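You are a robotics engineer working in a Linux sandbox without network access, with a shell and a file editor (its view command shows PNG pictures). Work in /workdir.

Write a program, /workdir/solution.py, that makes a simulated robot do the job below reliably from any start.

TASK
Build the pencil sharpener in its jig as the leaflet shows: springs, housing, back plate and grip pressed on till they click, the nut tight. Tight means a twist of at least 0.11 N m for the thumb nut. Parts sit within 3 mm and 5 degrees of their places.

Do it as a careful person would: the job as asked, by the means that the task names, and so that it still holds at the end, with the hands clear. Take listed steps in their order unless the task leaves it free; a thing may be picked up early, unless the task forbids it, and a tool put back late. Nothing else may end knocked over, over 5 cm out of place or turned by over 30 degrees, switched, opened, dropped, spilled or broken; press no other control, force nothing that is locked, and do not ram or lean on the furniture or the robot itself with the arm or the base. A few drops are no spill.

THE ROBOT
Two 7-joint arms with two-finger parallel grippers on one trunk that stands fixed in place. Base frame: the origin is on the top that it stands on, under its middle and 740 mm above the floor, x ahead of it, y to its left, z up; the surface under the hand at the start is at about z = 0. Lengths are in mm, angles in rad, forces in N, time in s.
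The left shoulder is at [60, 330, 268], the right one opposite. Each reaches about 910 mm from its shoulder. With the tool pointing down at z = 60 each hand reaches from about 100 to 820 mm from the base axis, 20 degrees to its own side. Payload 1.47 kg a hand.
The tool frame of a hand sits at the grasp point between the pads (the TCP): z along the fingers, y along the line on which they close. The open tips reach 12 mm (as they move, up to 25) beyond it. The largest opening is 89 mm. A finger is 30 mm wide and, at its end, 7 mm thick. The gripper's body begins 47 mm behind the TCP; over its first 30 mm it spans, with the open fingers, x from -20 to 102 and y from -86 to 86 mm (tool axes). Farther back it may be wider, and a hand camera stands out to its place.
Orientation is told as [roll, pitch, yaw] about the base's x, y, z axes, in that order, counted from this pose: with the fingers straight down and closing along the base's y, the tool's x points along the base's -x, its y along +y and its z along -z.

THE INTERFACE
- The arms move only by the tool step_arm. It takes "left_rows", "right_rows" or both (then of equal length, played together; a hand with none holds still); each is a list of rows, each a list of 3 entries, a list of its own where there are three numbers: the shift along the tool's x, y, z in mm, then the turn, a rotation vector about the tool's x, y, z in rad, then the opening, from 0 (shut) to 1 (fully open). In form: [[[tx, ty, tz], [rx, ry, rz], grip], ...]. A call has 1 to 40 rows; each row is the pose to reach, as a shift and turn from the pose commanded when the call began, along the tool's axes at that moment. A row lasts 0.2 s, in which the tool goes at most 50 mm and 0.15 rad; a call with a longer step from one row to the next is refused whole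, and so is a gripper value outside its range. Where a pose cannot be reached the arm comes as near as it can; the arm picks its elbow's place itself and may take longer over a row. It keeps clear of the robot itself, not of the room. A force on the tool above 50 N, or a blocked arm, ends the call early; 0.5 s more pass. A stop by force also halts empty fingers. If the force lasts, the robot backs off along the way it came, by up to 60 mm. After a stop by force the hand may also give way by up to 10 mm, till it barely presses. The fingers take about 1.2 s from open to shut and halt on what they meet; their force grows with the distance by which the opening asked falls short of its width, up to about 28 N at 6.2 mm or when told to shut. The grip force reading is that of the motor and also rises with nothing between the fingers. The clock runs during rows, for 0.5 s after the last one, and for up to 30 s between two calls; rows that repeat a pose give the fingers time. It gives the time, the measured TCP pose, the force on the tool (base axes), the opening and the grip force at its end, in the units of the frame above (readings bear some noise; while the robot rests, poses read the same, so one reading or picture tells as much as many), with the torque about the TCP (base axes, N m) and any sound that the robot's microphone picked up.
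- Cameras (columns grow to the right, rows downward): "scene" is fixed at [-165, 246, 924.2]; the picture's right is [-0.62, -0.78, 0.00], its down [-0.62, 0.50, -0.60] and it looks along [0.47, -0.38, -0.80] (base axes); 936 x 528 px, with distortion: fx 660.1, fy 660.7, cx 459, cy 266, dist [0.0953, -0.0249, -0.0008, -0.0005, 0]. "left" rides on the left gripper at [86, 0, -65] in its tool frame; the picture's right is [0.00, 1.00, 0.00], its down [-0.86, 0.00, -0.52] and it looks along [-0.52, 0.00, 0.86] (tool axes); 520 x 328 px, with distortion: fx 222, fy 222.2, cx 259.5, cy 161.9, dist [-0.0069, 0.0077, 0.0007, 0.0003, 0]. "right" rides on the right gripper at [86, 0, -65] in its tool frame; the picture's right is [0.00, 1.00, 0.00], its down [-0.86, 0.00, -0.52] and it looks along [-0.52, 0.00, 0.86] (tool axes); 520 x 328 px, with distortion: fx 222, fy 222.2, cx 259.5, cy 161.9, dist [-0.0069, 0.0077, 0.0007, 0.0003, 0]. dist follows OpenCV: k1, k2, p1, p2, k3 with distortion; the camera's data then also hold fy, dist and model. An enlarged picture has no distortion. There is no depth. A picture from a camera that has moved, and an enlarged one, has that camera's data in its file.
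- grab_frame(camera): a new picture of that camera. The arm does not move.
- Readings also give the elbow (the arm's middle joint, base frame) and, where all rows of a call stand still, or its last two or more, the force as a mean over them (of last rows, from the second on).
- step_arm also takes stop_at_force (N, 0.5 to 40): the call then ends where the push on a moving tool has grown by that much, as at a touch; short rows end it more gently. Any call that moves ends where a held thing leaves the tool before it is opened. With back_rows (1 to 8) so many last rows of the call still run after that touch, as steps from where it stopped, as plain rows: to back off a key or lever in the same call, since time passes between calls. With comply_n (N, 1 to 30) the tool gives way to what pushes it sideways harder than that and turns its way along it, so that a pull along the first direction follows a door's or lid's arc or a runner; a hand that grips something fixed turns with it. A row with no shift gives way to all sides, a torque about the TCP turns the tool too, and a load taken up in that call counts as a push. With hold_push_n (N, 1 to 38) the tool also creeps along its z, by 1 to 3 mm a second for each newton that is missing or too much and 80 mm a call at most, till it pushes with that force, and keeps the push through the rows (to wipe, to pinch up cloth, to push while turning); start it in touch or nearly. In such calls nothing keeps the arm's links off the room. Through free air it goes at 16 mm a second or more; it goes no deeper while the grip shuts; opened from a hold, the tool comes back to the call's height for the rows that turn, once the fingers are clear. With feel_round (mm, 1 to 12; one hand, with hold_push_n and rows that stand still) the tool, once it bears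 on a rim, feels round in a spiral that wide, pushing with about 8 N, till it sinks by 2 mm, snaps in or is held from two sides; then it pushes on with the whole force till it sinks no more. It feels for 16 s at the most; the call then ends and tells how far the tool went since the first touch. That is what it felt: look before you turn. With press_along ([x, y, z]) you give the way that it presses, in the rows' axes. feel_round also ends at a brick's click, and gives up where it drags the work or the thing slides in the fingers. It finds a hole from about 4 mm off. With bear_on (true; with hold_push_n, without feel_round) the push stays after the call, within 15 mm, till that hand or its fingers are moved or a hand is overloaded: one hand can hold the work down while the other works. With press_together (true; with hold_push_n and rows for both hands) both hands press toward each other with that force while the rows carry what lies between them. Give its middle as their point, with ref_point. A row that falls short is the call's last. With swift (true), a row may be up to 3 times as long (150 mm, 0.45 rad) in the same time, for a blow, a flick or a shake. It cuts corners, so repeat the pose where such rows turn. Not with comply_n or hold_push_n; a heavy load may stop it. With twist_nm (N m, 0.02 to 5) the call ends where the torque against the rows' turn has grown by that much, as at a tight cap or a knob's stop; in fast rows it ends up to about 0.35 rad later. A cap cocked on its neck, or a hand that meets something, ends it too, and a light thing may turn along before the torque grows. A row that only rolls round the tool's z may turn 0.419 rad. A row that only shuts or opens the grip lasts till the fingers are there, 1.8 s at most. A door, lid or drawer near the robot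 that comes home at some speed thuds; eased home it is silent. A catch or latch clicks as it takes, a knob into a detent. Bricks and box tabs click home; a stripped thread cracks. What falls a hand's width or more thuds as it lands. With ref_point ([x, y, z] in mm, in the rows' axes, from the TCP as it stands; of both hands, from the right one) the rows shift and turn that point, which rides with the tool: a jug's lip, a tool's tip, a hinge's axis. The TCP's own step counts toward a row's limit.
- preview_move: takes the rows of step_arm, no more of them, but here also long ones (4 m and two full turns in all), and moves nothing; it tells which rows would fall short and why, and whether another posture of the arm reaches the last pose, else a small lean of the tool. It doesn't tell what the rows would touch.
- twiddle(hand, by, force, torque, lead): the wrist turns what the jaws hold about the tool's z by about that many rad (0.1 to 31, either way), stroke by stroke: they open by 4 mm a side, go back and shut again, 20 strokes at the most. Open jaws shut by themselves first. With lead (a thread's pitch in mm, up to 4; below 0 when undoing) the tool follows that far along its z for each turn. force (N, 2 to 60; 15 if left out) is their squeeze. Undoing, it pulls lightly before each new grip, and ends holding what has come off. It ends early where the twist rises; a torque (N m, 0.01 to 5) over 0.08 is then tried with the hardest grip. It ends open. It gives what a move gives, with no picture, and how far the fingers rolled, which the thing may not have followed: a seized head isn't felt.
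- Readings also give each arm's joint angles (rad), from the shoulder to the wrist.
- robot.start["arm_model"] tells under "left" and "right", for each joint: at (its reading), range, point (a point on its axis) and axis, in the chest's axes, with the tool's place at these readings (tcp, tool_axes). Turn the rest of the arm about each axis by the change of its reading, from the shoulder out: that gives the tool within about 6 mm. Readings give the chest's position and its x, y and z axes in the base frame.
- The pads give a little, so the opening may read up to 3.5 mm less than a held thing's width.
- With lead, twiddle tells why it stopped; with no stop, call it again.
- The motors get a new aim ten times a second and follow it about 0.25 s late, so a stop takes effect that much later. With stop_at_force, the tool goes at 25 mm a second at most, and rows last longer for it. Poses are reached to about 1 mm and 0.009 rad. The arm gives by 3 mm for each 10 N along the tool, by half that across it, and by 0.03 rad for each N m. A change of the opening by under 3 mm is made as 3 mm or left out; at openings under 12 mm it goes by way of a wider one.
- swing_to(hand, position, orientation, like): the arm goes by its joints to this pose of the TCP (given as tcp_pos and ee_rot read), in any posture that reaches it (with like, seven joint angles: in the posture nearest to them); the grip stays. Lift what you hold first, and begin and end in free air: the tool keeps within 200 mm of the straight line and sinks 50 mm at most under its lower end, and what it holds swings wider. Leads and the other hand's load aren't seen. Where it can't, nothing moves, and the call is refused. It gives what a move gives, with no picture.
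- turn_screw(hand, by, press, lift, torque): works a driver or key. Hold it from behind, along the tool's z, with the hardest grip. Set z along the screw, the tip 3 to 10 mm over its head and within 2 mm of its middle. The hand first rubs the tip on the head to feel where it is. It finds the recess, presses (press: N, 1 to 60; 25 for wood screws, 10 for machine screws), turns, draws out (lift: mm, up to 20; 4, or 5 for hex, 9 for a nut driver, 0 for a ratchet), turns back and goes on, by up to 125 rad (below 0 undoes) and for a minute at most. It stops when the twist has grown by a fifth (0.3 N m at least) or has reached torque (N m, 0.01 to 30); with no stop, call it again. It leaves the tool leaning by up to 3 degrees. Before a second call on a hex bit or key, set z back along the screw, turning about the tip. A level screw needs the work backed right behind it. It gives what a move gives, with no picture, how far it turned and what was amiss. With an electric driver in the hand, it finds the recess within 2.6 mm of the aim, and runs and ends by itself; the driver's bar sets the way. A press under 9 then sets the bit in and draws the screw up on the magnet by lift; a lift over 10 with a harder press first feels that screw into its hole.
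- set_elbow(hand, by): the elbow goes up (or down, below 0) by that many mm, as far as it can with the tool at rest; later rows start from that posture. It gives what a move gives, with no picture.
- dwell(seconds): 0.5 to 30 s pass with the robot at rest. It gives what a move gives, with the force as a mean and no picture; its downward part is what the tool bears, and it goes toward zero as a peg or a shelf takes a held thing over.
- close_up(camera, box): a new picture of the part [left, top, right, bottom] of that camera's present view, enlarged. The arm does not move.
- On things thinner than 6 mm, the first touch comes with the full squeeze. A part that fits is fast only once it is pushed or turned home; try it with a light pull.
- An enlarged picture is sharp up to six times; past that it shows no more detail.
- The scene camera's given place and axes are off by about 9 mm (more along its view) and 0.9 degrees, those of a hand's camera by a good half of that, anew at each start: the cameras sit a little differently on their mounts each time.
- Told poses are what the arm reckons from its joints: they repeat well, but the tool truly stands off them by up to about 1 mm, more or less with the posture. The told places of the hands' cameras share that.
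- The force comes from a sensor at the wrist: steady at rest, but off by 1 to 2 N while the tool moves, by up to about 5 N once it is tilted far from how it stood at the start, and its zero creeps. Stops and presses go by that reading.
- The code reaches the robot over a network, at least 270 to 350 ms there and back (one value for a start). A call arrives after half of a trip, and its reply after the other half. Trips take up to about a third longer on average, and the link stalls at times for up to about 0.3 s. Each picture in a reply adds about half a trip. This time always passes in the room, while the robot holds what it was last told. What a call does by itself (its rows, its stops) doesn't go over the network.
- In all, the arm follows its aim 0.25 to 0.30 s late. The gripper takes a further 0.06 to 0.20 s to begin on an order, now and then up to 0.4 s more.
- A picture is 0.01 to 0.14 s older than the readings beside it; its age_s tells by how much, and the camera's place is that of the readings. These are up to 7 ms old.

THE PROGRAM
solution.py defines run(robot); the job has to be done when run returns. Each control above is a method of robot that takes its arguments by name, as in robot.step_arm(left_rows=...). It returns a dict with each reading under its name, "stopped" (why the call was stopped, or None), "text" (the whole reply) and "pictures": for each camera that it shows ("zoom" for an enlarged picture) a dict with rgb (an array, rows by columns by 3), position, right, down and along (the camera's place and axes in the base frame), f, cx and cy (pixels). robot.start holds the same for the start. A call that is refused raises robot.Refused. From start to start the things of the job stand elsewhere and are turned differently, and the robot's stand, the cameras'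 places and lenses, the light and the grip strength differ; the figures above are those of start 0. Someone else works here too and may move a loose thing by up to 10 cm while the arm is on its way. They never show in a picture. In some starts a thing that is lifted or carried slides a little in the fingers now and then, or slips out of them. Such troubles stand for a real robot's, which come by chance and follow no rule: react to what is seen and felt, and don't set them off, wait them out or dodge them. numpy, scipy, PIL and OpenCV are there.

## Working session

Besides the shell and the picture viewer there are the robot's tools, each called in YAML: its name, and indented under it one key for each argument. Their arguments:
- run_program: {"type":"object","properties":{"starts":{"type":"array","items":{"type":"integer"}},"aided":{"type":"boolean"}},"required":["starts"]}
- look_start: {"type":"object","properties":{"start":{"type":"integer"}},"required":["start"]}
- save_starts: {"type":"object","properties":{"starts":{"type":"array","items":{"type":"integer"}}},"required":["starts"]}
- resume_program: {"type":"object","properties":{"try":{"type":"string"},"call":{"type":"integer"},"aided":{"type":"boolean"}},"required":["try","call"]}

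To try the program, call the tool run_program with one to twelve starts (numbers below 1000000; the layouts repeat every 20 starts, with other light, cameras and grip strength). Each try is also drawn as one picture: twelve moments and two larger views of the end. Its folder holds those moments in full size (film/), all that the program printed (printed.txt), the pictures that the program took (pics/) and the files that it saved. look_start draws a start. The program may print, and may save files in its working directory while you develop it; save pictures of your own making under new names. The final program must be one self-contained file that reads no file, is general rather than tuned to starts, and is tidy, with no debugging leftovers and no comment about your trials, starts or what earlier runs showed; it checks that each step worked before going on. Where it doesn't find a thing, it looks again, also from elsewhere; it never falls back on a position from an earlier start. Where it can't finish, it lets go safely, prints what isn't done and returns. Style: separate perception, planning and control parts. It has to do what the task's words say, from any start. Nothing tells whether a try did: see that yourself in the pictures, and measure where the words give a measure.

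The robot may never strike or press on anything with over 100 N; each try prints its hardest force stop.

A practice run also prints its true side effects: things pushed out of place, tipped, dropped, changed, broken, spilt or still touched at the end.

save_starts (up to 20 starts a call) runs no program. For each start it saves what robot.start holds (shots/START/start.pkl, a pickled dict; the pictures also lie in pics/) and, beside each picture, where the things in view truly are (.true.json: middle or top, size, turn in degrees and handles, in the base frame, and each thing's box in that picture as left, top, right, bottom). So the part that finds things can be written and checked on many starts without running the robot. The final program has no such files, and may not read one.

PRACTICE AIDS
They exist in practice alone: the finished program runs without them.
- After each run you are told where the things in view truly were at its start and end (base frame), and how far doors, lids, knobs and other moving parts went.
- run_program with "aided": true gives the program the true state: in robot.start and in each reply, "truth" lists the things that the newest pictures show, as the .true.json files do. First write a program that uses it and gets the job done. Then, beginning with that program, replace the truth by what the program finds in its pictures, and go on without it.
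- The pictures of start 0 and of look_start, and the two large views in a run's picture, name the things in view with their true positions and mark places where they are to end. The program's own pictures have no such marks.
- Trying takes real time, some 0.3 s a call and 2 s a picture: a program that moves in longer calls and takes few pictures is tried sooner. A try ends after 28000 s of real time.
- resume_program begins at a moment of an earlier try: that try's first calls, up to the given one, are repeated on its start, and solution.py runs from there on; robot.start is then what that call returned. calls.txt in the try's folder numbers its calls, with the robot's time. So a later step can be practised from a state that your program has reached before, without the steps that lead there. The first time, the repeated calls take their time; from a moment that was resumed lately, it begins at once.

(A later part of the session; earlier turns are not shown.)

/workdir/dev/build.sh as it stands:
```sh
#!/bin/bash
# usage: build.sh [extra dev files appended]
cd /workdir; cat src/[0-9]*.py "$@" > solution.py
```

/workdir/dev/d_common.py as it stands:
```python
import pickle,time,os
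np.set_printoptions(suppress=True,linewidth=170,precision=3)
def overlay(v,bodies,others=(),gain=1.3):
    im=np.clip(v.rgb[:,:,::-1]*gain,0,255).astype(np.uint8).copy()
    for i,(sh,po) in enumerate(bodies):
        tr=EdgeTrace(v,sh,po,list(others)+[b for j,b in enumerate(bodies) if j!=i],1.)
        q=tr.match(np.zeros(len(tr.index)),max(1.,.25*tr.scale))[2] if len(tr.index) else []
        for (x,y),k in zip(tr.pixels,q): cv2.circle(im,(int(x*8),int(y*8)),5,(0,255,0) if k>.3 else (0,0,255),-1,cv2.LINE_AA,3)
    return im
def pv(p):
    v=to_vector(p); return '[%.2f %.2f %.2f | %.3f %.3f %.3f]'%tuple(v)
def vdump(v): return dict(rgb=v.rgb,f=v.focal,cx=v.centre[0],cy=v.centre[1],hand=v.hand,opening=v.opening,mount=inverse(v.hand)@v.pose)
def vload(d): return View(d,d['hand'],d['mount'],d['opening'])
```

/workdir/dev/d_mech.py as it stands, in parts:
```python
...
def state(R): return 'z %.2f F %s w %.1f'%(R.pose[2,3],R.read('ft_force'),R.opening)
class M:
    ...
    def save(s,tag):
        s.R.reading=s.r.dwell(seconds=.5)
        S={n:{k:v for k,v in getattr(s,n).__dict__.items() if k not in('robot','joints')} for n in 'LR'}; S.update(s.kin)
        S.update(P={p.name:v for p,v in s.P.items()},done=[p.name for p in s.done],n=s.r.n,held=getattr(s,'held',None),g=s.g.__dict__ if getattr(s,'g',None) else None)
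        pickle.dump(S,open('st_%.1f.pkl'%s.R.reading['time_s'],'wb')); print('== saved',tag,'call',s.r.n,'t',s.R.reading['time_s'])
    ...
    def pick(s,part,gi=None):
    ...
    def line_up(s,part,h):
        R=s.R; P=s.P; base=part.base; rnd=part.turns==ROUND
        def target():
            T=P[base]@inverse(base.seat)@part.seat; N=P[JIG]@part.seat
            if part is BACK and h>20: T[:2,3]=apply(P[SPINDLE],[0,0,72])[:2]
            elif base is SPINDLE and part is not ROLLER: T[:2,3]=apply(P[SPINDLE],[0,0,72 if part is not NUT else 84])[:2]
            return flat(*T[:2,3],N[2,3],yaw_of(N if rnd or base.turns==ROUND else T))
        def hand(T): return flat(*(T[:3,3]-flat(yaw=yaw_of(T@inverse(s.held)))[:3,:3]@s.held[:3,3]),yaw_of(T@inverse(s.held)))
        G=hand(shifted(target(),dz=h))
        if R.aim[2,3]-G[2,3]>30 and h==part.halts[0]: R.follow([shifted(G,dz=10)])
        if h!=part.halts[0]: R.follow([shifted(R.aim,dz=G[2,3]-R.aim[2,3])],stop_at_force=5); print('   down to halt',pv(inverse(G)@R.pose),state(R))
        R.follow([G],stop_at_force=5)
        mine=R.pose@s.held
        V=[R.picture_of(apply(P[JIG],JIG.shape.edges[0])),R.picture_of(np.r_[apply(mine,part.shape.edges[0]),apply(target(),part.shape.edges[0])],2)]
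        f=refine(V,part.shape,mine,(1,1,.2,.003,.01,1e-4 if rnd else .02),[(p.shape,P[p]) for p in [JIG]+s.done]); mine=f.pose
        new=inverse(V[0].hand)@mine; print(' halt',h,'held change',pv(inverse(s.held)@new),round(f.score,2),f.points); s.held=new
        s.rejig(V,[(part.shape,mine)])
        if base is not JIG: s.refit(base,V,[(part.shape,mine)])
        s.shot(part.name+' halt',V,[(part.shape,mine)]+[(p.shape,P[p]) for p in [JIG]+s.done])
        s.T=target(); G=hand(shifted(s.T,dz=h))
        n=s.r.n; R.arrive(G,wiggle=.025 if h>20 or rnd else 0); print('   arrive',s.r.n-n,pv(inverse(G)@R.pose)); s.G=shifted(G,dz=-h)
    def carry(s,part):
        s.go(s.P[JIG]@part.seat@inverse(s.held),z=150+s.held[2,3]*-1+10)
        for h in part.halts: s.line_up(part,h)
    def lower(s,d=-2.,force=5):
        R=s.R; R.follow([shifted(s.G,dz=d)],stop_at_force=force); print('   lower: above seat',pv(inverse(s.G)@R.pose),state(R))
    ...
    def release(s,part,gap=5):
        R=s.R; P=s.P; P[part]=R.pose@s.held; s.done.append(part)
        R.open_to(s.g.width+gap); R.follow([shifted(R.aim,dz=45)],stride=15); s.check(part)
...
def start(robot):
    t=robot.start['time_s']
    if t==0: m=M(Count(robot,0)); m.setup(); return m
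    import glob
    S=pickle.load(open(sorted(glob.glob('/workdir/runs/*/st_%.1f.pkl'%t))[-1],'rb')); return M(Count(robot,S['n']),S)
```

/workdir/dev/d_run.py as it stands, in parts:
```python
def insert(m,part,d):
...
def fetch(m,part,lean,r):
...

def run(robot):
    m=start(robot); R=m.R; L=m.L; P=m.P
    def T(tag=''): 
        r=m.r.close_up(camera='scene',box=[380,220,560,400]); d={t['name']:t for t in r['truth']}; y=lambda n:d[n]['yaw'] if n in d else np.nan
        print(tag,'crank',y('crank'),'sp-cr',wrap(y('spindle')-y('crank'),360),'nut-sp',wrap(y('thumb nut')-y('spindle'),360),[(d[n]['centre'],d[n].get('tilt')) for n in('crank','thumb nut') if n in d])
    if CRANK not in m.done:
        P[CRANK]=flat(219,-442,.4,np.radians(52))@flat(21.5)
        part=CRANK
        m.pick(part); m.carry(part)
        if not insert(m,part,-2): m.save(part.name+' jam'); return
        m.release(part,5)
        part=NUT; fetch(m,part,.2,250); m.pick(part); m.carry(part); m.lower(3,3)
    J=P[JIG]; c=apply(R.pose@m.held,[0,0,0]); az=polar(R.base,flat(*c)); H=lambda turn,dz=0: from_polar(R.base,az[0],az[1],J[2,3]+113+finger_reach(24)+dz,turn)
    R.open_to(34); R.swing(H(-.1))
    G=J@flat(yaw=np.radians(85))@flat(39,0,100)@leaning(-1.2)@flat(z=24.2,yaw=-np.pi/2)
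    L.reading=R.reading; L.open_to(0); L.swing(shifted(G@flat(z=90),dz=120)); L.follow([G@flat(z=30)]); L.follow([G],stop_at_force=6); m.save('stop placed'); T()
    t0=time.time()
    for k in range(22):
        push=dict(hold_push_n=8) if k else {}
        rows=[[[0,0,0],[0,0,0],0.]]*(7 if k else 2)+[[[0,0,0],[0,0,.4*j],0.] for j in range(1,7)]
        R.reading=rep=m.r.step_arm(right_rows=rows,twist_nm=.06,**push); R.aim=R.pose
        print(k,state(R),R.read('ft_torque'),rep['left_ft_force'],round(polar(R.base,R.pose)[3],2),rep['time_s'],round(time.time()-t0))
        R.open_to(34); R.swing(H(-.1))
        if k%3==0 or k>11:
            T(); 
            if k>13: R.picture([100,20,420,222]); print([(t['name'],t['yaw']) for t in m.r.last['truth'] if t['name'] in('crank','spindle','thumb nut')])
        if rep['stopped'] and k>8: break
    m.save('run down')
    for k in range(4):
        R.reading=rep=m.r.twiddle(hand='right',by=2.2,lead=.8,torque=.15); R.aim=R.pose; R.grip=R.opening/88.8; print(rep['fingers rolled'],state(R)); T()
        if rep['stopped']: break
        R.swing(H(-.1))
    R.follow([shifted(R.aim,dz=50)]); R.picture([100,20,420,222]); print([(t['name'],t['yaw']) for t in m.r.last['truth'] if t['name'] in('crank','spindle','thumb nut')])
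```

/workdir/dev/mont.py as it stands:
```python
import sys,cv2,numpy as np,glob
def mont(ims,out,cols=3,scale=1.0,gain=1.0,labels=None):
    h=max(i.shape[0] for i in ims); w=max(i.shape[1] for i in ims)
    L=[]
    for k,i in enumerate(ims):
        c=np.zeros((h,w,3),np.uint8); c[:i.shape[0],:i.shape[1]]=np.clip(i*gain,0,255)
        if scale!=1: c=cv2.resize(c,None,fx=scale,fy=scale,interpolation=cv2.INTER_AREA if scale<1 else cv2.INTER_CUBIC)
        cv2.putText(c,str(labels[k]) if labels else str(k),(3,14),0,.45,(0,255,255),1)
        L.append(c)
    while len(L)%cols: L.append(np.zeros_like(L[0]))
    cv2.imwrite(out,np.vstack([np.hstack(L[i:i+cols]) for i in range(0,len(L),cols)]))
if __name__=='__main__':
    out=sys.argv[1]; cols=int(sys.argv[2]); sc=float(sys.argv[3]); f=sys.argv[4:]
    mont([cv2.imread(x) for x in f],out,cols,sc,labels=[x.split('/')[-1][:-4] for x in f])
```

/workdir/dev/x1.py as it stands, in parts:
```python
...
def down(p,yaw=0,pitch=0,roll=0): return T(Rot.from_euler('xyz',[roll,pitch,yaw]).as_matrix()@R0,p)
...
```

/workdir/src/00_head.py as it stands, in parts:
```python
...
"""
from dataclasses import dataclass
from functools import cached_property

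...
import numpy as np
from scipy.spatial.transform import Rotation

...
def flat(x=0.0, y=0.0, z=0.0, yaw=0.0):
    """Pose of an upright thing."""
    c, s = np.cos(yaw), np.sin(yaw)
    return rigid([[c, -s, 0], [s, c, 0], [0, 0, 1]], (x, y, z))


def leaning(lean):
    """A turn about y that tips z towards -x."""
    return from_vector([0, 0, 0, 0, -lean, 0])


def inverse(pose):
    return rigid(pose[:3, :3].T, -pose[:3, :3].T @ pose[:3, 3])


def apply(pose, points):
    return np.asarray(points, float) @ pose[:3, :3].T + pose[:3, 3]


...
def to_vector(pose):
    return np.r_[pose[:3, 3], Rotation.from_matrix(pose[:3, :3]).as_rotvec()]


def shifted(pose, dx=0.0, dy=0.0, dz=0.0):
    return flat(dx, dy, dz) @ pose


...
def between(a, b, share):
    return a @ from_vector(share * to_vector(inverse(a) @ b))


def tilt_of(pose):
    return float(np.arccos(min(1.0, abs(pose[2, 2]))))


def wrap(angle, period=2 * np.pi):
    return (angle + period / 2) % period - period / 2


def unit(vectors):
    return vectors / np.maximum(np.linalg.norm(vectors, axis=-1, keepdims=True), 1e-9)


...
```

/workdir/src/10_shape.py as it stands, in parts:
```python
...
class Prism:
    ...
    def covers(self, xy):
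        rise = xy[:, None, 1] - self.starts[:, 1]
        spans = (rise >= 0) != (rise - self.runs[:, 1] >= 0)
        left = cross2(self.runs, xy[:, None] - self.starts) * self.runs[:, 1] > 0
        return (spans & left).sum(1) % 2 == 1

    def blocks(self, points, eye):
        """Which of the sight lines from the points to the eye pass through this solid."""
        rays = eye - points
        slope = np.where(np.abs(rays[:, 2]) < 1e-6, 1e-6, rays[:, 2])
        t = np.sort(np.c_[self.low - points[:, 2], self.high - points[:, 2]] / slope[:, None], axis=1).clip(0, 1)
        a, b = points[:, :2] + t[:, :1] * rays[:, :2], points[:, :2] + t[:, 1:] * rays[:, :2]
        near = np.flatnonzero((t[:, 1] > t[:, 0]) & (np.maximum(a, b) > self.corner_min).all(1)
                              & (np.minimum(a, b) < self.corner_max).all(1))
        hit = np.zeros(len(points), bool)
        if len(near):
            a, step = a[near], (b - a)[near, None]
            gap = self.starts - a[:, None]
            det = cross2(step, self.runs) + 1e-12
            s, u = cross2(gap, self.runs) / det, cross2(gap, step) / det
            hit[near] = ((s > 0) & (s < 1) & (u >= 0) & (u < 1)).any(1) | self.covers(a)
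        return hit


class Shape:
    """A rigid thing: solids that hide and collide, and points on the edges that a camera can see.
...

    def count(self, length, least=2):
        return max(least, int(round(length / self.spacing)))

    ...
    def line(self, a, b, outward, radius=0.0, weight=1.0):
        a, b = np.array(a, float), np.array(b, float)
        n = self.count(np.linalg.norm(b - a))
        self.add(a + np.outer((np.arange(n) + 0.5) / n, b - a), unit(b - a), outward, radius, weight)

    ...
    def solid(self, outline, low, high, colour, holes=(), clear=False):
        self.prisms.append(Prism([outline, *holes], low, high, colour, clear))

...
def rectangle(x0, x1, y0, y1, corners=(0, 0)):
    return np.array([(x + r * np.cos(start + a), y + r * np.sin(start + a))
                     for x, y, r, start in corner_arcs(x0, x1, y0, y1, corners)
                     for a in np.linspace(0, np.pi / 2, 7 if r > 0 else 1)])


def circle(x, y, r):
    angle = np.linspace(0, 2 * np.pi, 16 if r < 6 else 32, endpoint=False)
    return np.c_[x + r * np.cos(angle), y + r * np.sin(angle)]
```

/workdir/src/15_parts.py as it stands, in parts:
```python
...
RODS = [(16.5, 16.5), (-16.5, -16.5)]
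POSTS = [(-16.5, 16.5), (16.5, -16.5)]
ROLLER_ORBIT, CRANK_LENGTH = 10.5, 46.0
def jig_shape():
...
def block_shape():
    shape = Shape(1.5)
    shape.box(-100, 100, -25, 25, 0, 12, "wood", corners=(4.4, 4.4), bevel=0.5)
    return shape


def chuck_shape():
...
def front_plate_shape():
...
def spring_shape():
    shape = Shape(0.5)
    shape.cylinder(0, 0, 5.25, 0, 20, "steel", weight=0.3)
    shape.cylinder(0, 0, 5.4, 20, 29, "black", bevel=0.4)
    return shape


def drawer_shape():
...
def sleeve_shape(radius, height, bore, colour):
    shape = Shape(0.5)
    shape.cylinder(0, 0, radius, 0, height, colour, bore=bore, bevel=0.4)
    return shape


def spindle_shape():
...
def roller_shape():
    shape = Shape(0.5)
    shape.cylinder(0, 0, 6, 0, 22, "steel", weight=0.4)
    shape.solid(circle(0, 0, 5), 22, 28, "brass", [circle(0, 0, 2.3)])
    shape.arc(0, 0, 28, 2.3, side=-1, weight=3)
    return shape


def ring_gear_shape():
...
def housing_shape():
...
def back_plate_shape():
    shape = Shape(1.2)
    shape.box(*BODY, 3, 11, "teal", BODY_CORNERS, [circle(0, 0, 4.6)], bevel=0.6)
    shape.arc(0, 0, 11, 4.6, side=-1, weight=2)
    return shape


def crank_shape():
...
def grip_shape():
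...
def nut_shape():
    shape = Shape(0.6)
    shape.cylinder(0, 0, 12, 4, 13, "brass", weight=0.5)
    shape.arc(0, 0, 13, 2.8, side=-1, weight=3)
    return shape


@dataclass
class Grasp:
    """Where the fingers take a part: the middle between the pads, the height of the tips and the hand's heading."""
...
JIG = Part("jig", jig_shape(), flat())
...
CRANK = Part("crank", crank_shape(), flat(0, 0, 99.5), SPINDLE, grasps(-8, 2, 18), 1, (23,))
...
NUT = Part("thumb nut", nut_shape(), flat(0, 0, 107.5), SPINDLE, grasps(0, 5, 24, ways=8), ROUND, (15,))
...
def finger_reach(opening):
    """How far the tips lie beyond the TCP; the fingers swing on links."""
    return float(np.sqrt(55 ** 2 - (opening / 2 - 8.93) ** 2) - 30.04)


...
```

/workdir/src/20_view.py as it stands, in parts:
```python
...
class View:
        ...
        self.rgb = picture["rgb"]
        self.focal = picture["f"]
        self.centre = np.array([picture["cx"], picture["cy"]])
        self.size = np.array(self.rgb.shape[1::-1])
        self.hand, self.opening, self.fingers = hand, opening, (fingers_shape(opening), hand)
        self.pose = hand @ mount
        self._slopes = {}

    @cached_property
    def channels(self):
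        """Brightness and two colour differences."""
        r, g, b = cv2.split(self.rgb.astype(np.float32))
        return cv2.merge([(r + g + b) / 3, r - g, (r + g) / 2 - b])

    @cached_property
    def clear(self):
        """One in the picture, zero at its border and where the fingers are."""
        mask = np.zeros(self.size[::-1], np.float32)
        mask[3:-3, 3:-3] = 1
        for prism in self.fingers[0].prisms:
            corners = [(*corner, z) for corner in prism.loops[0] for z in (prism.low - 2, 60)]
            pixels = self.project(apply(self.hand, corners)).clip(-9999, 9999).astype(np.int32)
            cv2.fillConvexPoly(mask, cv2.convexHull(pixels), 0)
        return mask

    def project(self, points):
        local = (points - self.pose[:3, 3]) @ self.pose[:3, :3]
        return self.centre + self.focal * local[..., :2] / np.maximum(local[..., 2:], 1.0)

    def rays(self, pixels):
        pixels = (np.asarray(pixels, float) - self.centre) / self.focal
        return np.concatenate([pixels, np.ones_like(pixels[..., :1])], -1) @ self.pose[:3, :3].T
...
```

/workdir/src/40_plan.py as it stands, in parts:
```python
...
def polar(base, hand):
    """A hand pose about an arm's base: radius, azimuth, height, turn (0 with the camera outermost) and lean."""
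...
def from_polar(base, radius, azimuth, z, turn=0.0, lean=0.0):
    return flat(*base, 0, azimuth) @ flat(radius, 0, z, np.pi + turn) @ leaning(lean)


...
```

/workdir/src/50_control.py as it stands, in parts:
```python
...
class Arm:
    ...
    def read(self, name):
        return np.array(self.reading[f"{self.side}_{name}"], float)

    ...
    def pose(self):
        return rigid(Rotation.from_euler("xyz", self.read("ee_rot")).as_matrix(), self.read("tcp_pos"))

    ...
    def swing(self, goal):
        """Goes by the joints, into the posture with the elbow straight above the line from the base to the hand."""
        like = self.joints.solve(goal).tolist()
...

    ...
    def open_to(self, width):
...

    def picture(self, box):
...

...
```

```bash
cd /workdir; python3 - <<'E'
s=open('dev/d_mech.py').read()
s=s.replace("""        G=hand(shifted(target(),dz=h))
        if R.aim""","""        G=hand(shifted(target(),dz=h))@flat({NUT:12,CRANK:8}.get(part,0))
        if R.aim""")
open('dev/d_mech.py','w').write(s)
s=open('dev/d_run.py').read()
s=s[:s.index('def run(robot):')]+'''
def run(robot):
    m=start(robot); R=m.R; L=m.L; P=m.P
    def T(tag=''): 
        r=m.r.close_up(camera='right',box=[100,20,420,222]); d={t['name']:t for t in r['truth']}; y=lambda n:d[n]['yaw'] if n in d else np.nan
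        print(tag,'crank',y('crank'),'sp-cr',wrap(y('spindle')-y('crank'),360),'nut-sp',wrap(y('thumb nut')-y('spindle'),360),[(d[n]['centre'],d[n].get('tilt')) for n in('crank','thumb nut') if n in d])
    if CRANK not in m.done:
        P[CRANK]=flat(219,-442,.4,np.radians(52))@flat(21.5)
        part=CRANK
        m.pick(part); m.carry(part)
        if not insert(m,part,-2): m.save(part.name+' jam'); return
        m.release(part,5)
        part=NUT; fetch(m,part,.2,250); m.pick(part); m.carry(part); m.lower(3,3)
        m.save('nut on')
        if R.pose[2,3]-m.G[2,3]>7: return
    J=P[JIG]; c=apply(R.pose@m.held,[0,0,0]); az=polar(R.base,flat(*c)); H=lambda turn,dz=0: from_polar(R.base,az[0],az[1],J[2,3]+113+finger_reach(24)+dz,turn)
    R.open_to(34); R.swing(H(2.6)); T()
    t0=time.time()
    for k,push in enumerate([8,4,6,6,6,6,6,6,6]):
        rows=[[[0,0,0],[0,0,0],0.]]*7+[[[0,0,0],[0,0,.4*j],0.] for j in range(1,14)]
        R.reading=rep=m.r.step_arm(right_rows=rows,twist_nm=.06,hold_push_n=push); R.aim=R.pose
        print(k,state(R),R.read('ft_torque'),round(polar(R.base,R.pose)[3],2),R.read('joint angles'),rep['time_s'],round(time.time()-t0))
        R.open_to(34); R.swing(H(2.6)); T()
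        if rep['stopped']: break
    m.save('run down')
'''
open('dev/d_run.py','w').write(s)
E
dev/build.sh dev/d_common.py dev/d_mech.py dev/d_run.py
```

```text
(no output)
```

resume_program:
  try: "021_start0"
  call: 345
  aided: true

```text
start 0: the program ran to its end; ended at 769 s after 94 calls; force stops 0; side effects: none; picture: runs/029_start0/film.png
truly, at the start (base frame, mm): chuck middle [200.0, -7.0, 23.0], turned -58.0 degrees; front plate middle [379.0, 164.0, 29.0], turned -106.0 degrees; bush middle [273.0, -282.0, 7.0], turned -95.0 degrees; spindle middle [336.0, -254.0, 44.0], turned -87.0 degrees; fluted roller middle [338.0, -306.0, 26.0], turned -87.0 degrees; ring gear middle [260.0, -343.0, 4.0], turned -83.0 degrees; clear drawer middle [203.0, 78.0, 27.0], turned -80.0 degrees; collar middle [144.0, -174.0, 4.0], turned -107.0 degrees; crank middle [219.0, -442.0, 12.0], turned -128.0 degrees; feed spring middle [341.0, -351.0, 27.0], turned -87.0 degrees; feed spring middle [343.0, -396.0, 27.0], turned -87.0 degrees; housing middle [225.0, 265.0, 26.0], turned -102.0 degrees; back plate middle [314.0, 9.0, 6.0], turned -16.0 degrees; crank grip middle [378.0, -509.0, 13.0], turned -99.0 degrees; leaflet middle [540.0, -252.0, 133.0], turned -76.0 degrees; pegged block middle [339.0, -321.0, 12.0], turned -87.0 degrees
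truly, at the end (base frame, mm): front plate middle [271.0, -119.0, 52.0], turned -90.0 degrees; spindle middle [299.0, -118.0, 77.0], turned 22.0 degrees; collar middle [296.0, -119.0, 95.0], turned -124.0 degrees; crank middle [316.0, -111.0, 112.0], turned 24.0 degrees; housing middle [271.0, -119.0, 57.0], turned -90.0 degrees; back plate middle [271.0, -119.0, 86.0], turned -91.0 degrees; thumb nut middle [296.0, -119.0, 114.0], turned -112.0 degrees; crank grip middle [378.0, -509.0, 13.0], turned -99.0 degrees; pegged block middle [338.0, -321.0, 12.0], turned -87.0 degrees; leaflet middle [540.0, -252.0, 133.0], turned -76.0 degrees
-0.33 0.05 -0.40 | 0.000 -0.000 0.001] 0.47 2742
   base spindle [0.54 -0.54 0.02 | 0.001 -0.005 -0.819] 0.68 148 top [-0.201  0.489]
   arrive 1 [-0.15 -0.12 -0.18 | 0.000 0.000 -0.001]
   # 398 step_arm stopped in row 1 (right hand): touch's line, as far along as the tool got {}
   lower: above seat [-0.44 -0.26 4.92 | 0.000 0.000 -0.001] z 143.10 F [-0.7  0.4  0.7] w 22.0
== saved nut on call 399 t 617.0
 crank 158.0 sp-cr 0.0 nut-sp -136.0 [([275.0, -110.0, 109.0], 9), ([295.0, -119.0, 119.0], 0)]
0 z 137.00 F [-1.8 -2.7  7.7] w 22.0 [-0.2   0.01  0.02] -2.6 [-0.134 -0.581  0.864  2.677  0.538  0.944  2.171] 630.0 19
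 crank 155.0 sp-cr 0.0 nut-sp -60.0 [([275.0, -109.0, 109.0], 9), ([296.0, -119.0, 119.0], 0)]
1 z 138.00 F [-1.1  0.2  3.5] w 23.7 [-0.12 -0.04  0.03] -2.6 [-0.124 -0.578  0.852  2.677  0.536  0.942  2.176] 646.0 52
 crank 127.0 sp-cr 0.0 nut-sp 29.0 [([283.0, -101.0, 109.0], 9), ([296.0, -119.0, 118.0], 0)]
2 z 136.70 F [-1.  -1.9  5.1] w 22.0 [-0.2  -0.04  0.02] -2.6 [-0.141 -0.581  0.871  2.676  0.541  0.946  2.168] 661.4 81
 crank 118.0 sp-cr 0.0 nut-sp 111.0 [([285.0, -99.0, 109.0], 9), ([296.0, -119.0, 117.0], 0)]
3 z 136.80 F [-0.9 -2.   4.9] w 23.7 [-0.19 -0.08  0.01] -2.59 [-0.119 -0.569  0.853  2.677  0.524  0.935  2.183] 676.9 110
 crank 106.0 sp-cr 0.0 nut-sp -176.0 [([290.0, -97.0, 109.0], 10), ([296.0, -119.0, 117.0], 1)]
4 z 137.70 F [-1.9 -1.   4.9] w 23.2 [-0.09 -0.01  0.03] -2.6 [-0.136 -0.581  0.864  2.676  0.539  0.946  2.175] 693.0 142
 crank 100.0 sp-cr 0.0 nut-sp -105.0 [([291.0, -97.0, 109.0], 8), ([296.0, -119.0, 116.0], 0)]
5 z 137.80 F [-1.1 -2.2  5.1] w 22.4 [-0.14 -0.05  0.02] -2.6 [-0.131 -0.581  0.859  2.677  0.536  0.946  2.176] 708.8 170
 crank 93.0 sp-cr 0.0 nut-sp -41.0 [([294.0, -97.0, 110.0], 5), ([296.0, -119.0, 115.0], 0)]
6 z 137.60 F [-1.1 -2.5  4.9] w 23.9 [-0.12 -0.06  0.03] -2.6 [-0.124 -0.576  0.853  2.677  0.531  0.942  2.182] 723.9 194
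 crank 81.0 sp-cr 0.0 nut-sp 33.0 [([299.0, -98.0, 111.0], 2), ([296.0, -119.0, 115.0], 0)]
7 z 137.70 F [-1.  -2.3  4.9] w 22.4 [-0.11 -0.01  0.01] -2.6 [-0.127 -0.581  0.857  2.677  0.534  0.944  2.175] 740.5 227
 crank -40.0 sp-cr -2.0 nut-sp -132.0 [([312.0, -133.0, 112.0], 0), ([296.0, -119.0, 114.0], 0)]
8 z 138.80 F [-2.  -2.1  5.6] w 23.9 [-0.08 -0.04  0.02] -2.59 [-0.15  -0.59   0.874  2.672  0.552  0.956  2.155] 759.0 263
 crank 24.0 sp-cr -2.0 nut-sp -134.0 [([316.0, -111.0, 112.0], 0), ([296.0, -119.0, 114.0], 0)]
== saved run down call 439 t 769.2
```

```bash
cd /workdir
python3 dev/mont.py pics/s.png 4 0.45 $(for i in 1 2 3 4 5 6 7 8 9 10 11 12 13 14 15 16; do ls shots/$i/pics/*scene.png; done); python3 -c "
import pickle
d=pickle.load(open('runs/016_start0/a.pkl','rb')); print(d['survey'][0]['rgb'].shape,d['survey'][0]['f'],d['mount'],d['told'])"
```

```text
(327, 520, 3) 575.4 [[-8.71292151e-03  8.54059988e-01  5.20101550e-01 -8.54192021e+01]
 [ 9.99900367e-01  1.32178094e-02 -4.95431847e-03  1.05896664e+01]
 [-1.11058883e-02  5.20006565e-01 -8.54090061e-01  6.10438904e+01]
 [ 0.00000000e+00  0.00000000e+00  0.00000000e+00  1.00000000e+00]] [[-1.72877502e-03  8.55942951e-01  5.17067381e-01 -8.74002252e+01]
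 [ 9.99998149e-01  1.91617026e-03  1.71427158e-04  2.51997165e-02]
 [-8.44057271e-04  5.17066720e-01 -8.55944679e-01  6.46000000e+01]
 [ 0.00000000e+00  0.00000000e+00  0.00000000e+00  1.00000000e+00]]
```

View /workdir/pics/s.png

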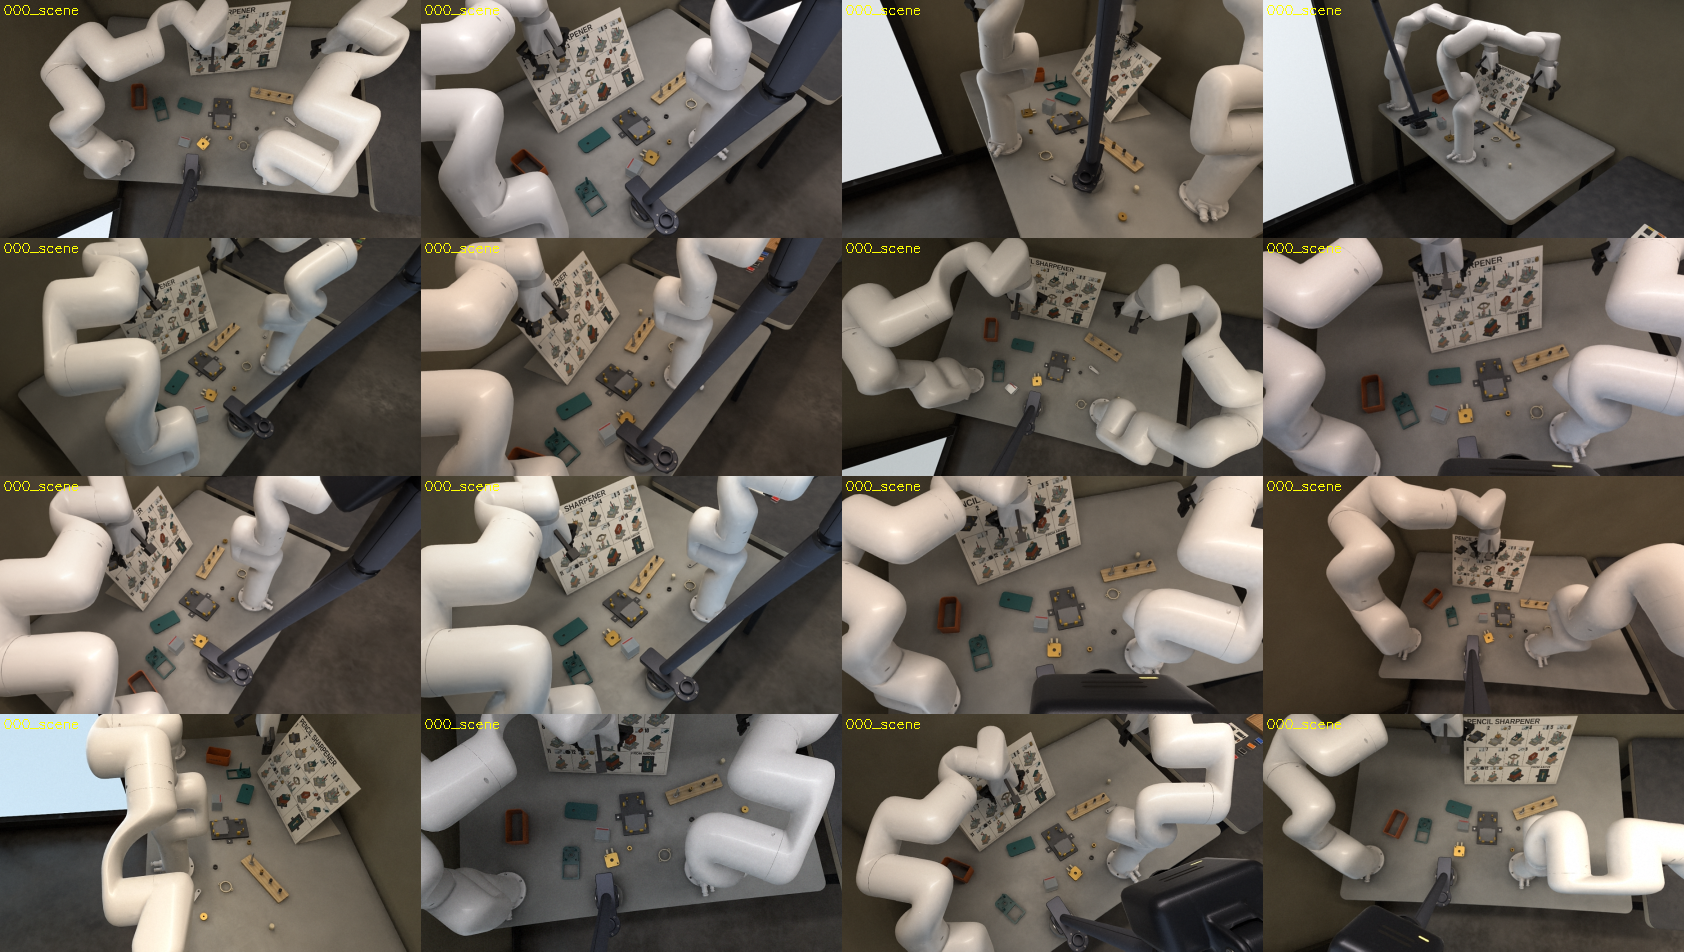

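```bash
cd /workdir; mkdir -p old; cp -r src old/src_v1; python3 - <<'E'
import re
# ---------- geometry
s=open('src/00_head.py').read()
s=s.replace("from dataclasses import dataclass\n","from dataclasses import dataclass, replace\n").replace("from scipy.spatial.transform import Rotation","from scipy.spatial import Delaunay, cKDTree\nfrom scipy.spatial.transform import Rotation")
s=s.replace('''def tilt_of(pose):''','''def steps_along(poses, shift, turn):
    """The poses after the first, with others put between them so that no step is longer than this shift and turn."""
    path = []
    for start, goal in zip(poses, poses[1:]):
        step = to_vector(inverse(start) @ goal)
        n = int(max(1, np.ceil(np.linalg.norm(step[:3]) / shift), np.ceil(np.linalg.norm(step[3:]) / turn)))
        path += [between(start, goal, (i + 1) / n) for i in range(n)]
    return path


def distance(a, b):
    return float(np.linalg.norm(a[:3, 3] - b[:3, 3]))


def grid(low, high, step):
    x, y = np.meshgrid(np.arange(low[0] + step / 2, high[0], step), np.arange(low[1] + step / 2, high[1], step))
    return np.c_[x.ravel(), y.ravel()]


def at_height(xy, z):
    return np.c_[xy, np.full(len(xy), z)]


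def tilt_of(pose):''')
open('src/00_head.py','w').write(s)
# ---------- shape
s=open('src/10_shape.py').read()
s=s.replace('''    def blocks(self, points, eye):''','''    @cached_property
    def corners(self):
        return np.r_[at_height(self.loops[0], self.low), at_height(self.loops[0], self.high)]

    def face(self, step):
        """Points inside the top face."""
        xy = grid(self.corner_min, self.corner_max, step)
        return at_height(xy[self.covers(xy)], self.high)

    def border(self, step):
        """Points round the top face."""
        counts = np.ceil(np.linalg.norm(self.runs, axis=1) / step).astype(int)
        xy = [start + np.outer(np.arange(n) / max(n, 1), run) for start, run, n in zip(self.starts, self.runs, counts)]
        return at_height(np.vstack(xy), self.high)

    def blocks(self, points, eye):''')
s=s.replace('''    def count(self, length, least=2):''','''    @cached_property
    def tops(self):
        """Points on what a hand meets from above."""
        return np.vstack([points for p in self.prisms for points in (p.border(4 * self.spacing), p.face(8 * self.spacing))])

    @cached_property
    def corners(self):
        return np.vstack([prism.corners for prism in self.prisms])

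    @cached_property
    def radius(self):
        return float(np.linalg.norm(self.corners[:, :2], axis=1).max())

    def count(self, length, least=2):''')
open('src/10_shape.py','w').write(s)
# ---------- parts
s=open('src/15_parts.py').read()
head=s[:s.index('@dataclass\nclass Grasp')]
head+='''def leaflet_shape():
    """A white sheet on a board that leans back towards x."""
    shape = Shape(4.0)
    foot, top, half = np.array([-97.5, 0, 5]), np.array([52, 0, 263]), np.array([0, 210, 0])
    for side, end in ((-1, foot), (1, top)):
        shape.line(foot + side * half, top + side * half, (0, side, 0))
        shape.line(end - half, end + half, side * unit(top - foot))
    stairs = np.linspace(foot, top, 21)
    for (x0, _, z0), (x1, _, z1) in zip(stairs, stairs[1:]):
        shape.solid(rectangle(x0, x1 + 4, -210, 210), z0 - 5, z1, "white", clear=True)
    return shape


def arm_base_shape():
    shape = Shape(2.0)
    shape.solid(circle(0, 0, 63), 0, 10, "white")
    for low, high in ((0, 30), (30, 60), (60, 100), (100, 150), (150, 210)):
        shape.solid(circle(0, 0, 47), low, high, "white")
    shape.solid(circle(0, 0, 60), 210, 320, "white")
    return shape


def trunk_shape():
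    shape = Shape(2.0)
    for low, high in ((0, 20), (20, 60)):
        shape.solid(circle(0, 0, 50), low, high, "dark")
    shape.solid(rectangle(-50, 75, -25, 25), 75, 120, "dark")
    for low in range(120, 720, 40):
        shape.solid(circle(-0.3 * (low - 100), 0, 25), low, low + 40, "dark")
    return shape


FULL_OPENING = 88.8
PAD_HALF_WIDTH = 16.0
TOOL_AXES = np.array([-1.0, 1.0, -1.0])


def finger_reach(opening):
    """How far the tips lie beyond the TCP; the fingers swing on links."""
    return float(np.sqrt(55 ** 2 - (opening / 2 - 8.93) ** 2) - 30.04)


def finger_boxes(opening):
    """The fingers as boxes (x0, x1, y0, y1, z0) in the hand's frame, each reaching up to the wrist."""
    tip, gap = -finger_reach(opening), opening / 2
    finger = [(-16, 16, gap, gap + 7, tip), (-8, 8, gap + 7, gap + 14, tip + 8), (-18, 18, gap, gap + 30, tip + 41),
              (-20, 20, gap, gap + 42, tip + 55)]
    return finger + [(x0, x1, -y1, -y0, z) for x0, x1, y0, y1, z in finger]


def hand_boxes(opening):
    return finger_boxes(opening) + [(-102, 38, -38, 38, 47), (-48, 48, -48, 48, 130)]


def fingers_shape(opening):
    """What the fingers hide from the hand's own camera."""
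    shape = Shape()
    for x0, x1, y0, y1, z in finger_boxes(opening):
        shape.solid(rectangle(x0, x1, y0, y1), z, 80, "black")
    return shape


@dataclass
class Grasp:
    """Where the fingers take a part: a spot on it, the height of the tips, its width there and the hand's heading.

    aside puts the spot that far towards the camera's edge of the pads.  A leaning hand holds it by the pads' lower corners.
    """
    x: float
    y: float
    tip: float
    width: float
    yaw: float
    aside: float = 0.0
    lean: float = 0.0

    @property
    def hand(self):
        """The hand's pose in the part's frame."""
        inset = min(PAD_HALF_WIDTH, 1.2 / np.tan(self.lean)) if self.lean else PAD_HALF_WIDTH - self.aside
        corner = flat(self.x, self.y, self.tip, self.yaw) @ flat(-inset) @ leaning(self.lean)
        return corner @ flat(PAD_HALF_WIDTH, 0, finger_reach(self.width))

    @property
    def opening(self):
        return min(self.width + 12, FULL_OPENING)


def grasps(x, y, tip, width, yaw=np.pi, ways=2, aside=0.0):
    return [Grasp(x, y, tip, width, yaw + i * 2 * np.pi / ways, aside) for i in range(ways)]


@dataclass(eq=False)
class Part:
    """A thing on the table, and for the sharpener's parts how it is taken and fitted.

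    turns: in how many ways it looks the same when turned.  seat: its place in the jig's frame.
    halts: the heights above the seat at which it is lined up, each with the part that it has to meet.
    grasps: how it is held to be fitted, best first.  handles: how else it may be held to be moved.
    rest: the height above the seat at which it comes to a stop, or is let go if the fingers have no room lower down.
    peek: how far the hand stands back along its x at a halt, so that the part doesn't hide what it has to meet.
    """
    name: str
    shape: Shape
    turns: int = 1
    seat: np.ndarray = None
    halts: list = ()
    grasps: list = ()
    handles: list = ()
    rest: float = 0.0
    slides_home: bool = False
    clicks: bool = False
    peek: float = 0.0


ROUND = 24
TABLE_HEIGHT = 0.4
CRANK_SAG = 0.16
TRUNK, ARM_BASE = trunk_shape(), arm_base_shape()
JIG = Part("jig", jig_shape(), seat=flat())
BLOCK = Part("pegged block", block_shape())
LEAFLET = Part("leaflet", leaflet_shape())
CHUCK = Part("chuck", chuck_shape(), 1, flat(0, 0, 10), [(21, JIG)], grasps(-11.75, 0, 3, 46),
             grasps(*RODS[0], 20, 5, ways=12) + grasps(*RODS[1], 20, 5, ways=12))
FRONT = Part("front plate", front_plate_shape(), 1, flat(0, 0, 22.5), [(38, JIG)], grasps(-20, 0, 2, 58),
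             grasps(*POSTS[0], 28, 8, ways=12) + grasps(*POSTS[1], 28, 8, ways=12))
SPRINGS = [Part(f"spring {i + 1}", spring_shape(), ROUND, flat(x, y, 30.5), [(30, CHUCK)], grasps(0, 0, 20, 10.8, 0.75 * np.pi),
                rest=2.2, clicks=True) for i, (x, y) in enumerate(RODS)]
BUSH = Part("bush", sleeve_shape(8, 14, 4.05, "brass"), ROUND, flat(0, 0, 30.5), [(48, FRONT), (8, FRONT)],
            grasps(0, 0, 8, 16, 1.25 * np.pi, aside=12.7), grasps(0, 0, 3, 16, ways=1), rest=1.5, slides_home=True)
DRAWER = Part("drawer", drawer_shape(), 1, flat(-54, 0, 22.5), [(16, FRONT)], grasps(0, 0, 32, 46), grasps(0, 0, 32, 42, np.pi / 2))
SPINDLE = Part("spindle", spindle_shape(), 1, flat(0, 0, 34.5, np.pi), [(14, BUSH)], grasps(0, 0, 46, 8, 0))
ROLLER = Part("roller", roller_shape(), ROUND, flat(-ROLLER_ORBIT, 0, 49.5), [(29, SPINDLE)], grasps(0, 0, 20, 12),
              rest=13, slides_home=True, peek=3)
RING = Part("ring gear", ring_gear_shape(), 2, flat(0, 0, 70.5), [(14, FRONT)], grasps(0, 0, 2, 42, 0.75 * np.pi),
            [Grasp(0, 0, 1.5, 42, 0.75 * np.pi + turn) for turn in (0, -0.3, 0.3, -0.55, 0.55)] + [Grasp(0, 0, 1.5, 56, np.pi / 4)])
HOUSING = Part("housing", housing_shape(), 1, flat(0, 0, 30.5), [(56, FRONT), (8, FRONT)], grasps(-26, 0, 36, 58),
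               grasps(-80.5, 0, 36, 3, np.pi / 2) + grasps(28.5, 0, 36, 3, np.pi / 2), rest=1.4, clicks=True)
BACK = Part("back plate", back_plate_shape(), 1, flat(0, 0, 79.5), [(41, SPINDLE), (7, HOUSING)], grasps(-22, 0, 4.5, 58),
            rest=0.7, clicks=True)
COLLAR = Part("collar", sleeve_shape(9, 8, 4.85, "black"), ROUND, flat(0, 0, 90.5), [(32, SPINDLE)], grasps(0, 0, 2, 18, ways=4),
              grasps(0, 0, 1.2, 18, ways=1), peek=8)
CRANK = Part("crank", crank_shape(), 1, flat(0, 0, 99.5), [(23, SPINDLE)], grasps(-8, 0, 2, 18),
             grasps(-CRANK_LENGTH, 0, 10, 5, ways=24), peek=8)
NUT = Part("thumb nut", nut_shape(), ROUND, flat(0, 0, 107.5), [(15, SPINDLE)], grasps(0, 0, 5, 24, ways=4),
           grasps(0, 0, 2, 24, ways=1), rest=5, peek=12)
GRIP = Part("grip", grip_shape(), ROUND, flat(-CRANK_LENGTH, 0, 107.5), [(20, CRANK)], grasps(0, 0, 10, 17, ways=4),
            rest=0.9, clicks=True, peek=6)
STEPS = [CHUCK, FRONT, *SPRINGS, BUSH, DRAWER, SPINDLE, ROLLER, RING, HOUSING, BACK, COLLAR, CRANK, NUT, GRIP]
PEGS = {SPINDLE: flat(-70, 0, 2), ROLLER: flat(-15, 0, 12), SPRINGS[0]: flat(30, 0, 12), SPRINGS[1]: flat(75, 0, 12)}
TURNING = [SPINDLE, ROLLER, CRANK, NUT, GRIP]


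'''
open('src/15_parts.py','w').write(head)
# ---------- view
s=open('src/20_view.py').read()
a=s.index('    @cached_property\n    def clear(self):'); b=s.index('    def project(self')
s=s[:a]+'''    def free_of(self, bodies=()):
        """One in the picture; zero at its border and where the fingers or these bodies are."""
        mask = np.zeros(self.size[::-1], np.float32)
        mask[1:-1, 1:-1] = 1
        for shape, pose in (self.fingers, *bodies):
            for prism in shape.prisms:
                pixels = self.project(apply(pose, prism.corners)).clip(-9999, 9999).astype(np.int32)
                cv2.fillConvexPoly(mask, cv2.convexHull(pixels), 0)
        return cv2.erode(mask, np.ones((7, 7)))

    @cached_property
    def clear(self):
        return self.free_of()

    def sample(self, picture, points):
        """A picture's values where these points show; zero outside it."""
        pixels = self.project(points).astype(np.float32)
        rows = np.atleast_3d(pixels.T).T if pixels.ndim == 2 else pixels
        values = cv2.remap(picture, rows[..., 0], rows[..., 1], cv2.INTER_LINEAR)
        return values.reshape(*pixels.shape[:-1], *picture.shape[2:])

'''+s[b:]
s=s.replace("        rows = np.atleast_3d(pixels.T).T if pixels.ndim == 2 else pixels\n","        rows = pixels.reshape(len(pixels), -1, 2)\n")
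open('src/20_view.py','w').write(s)
E
grep -n "hover\|halt" runs/019_start0/printed.txt | head -20; grep -n "heard" runs/02[0-7]_start0/printed.txt | cut -c1-200 | head
```

```text
5: halt 30 held change [0.00 0.27 -0.35 | -0.002 -0.009 -0.000] 0.55 382
22: halt 48 held change [-0.19 -0.19 -0.46 | -0.000 0.003 0.001] 0.7 372
26: halt 8 held change [0.12 0.22 0.26 | -0.003 0.019 0.000] 0.77 346
runs/020_start0/printed.txt:65:   # 273 step_arm None {'heard': 'snap'}
runs/021_start0/printed.txt:22:   # 313 step_arm None {'heard': 'snap'}
runs/025_start0/printed.txt:27:   # 501 step_arm None {'heard': 'snap'}
runs/026_start0/printed.txt:10:   # 479 step_arm None {'heard': 'pop'}
```

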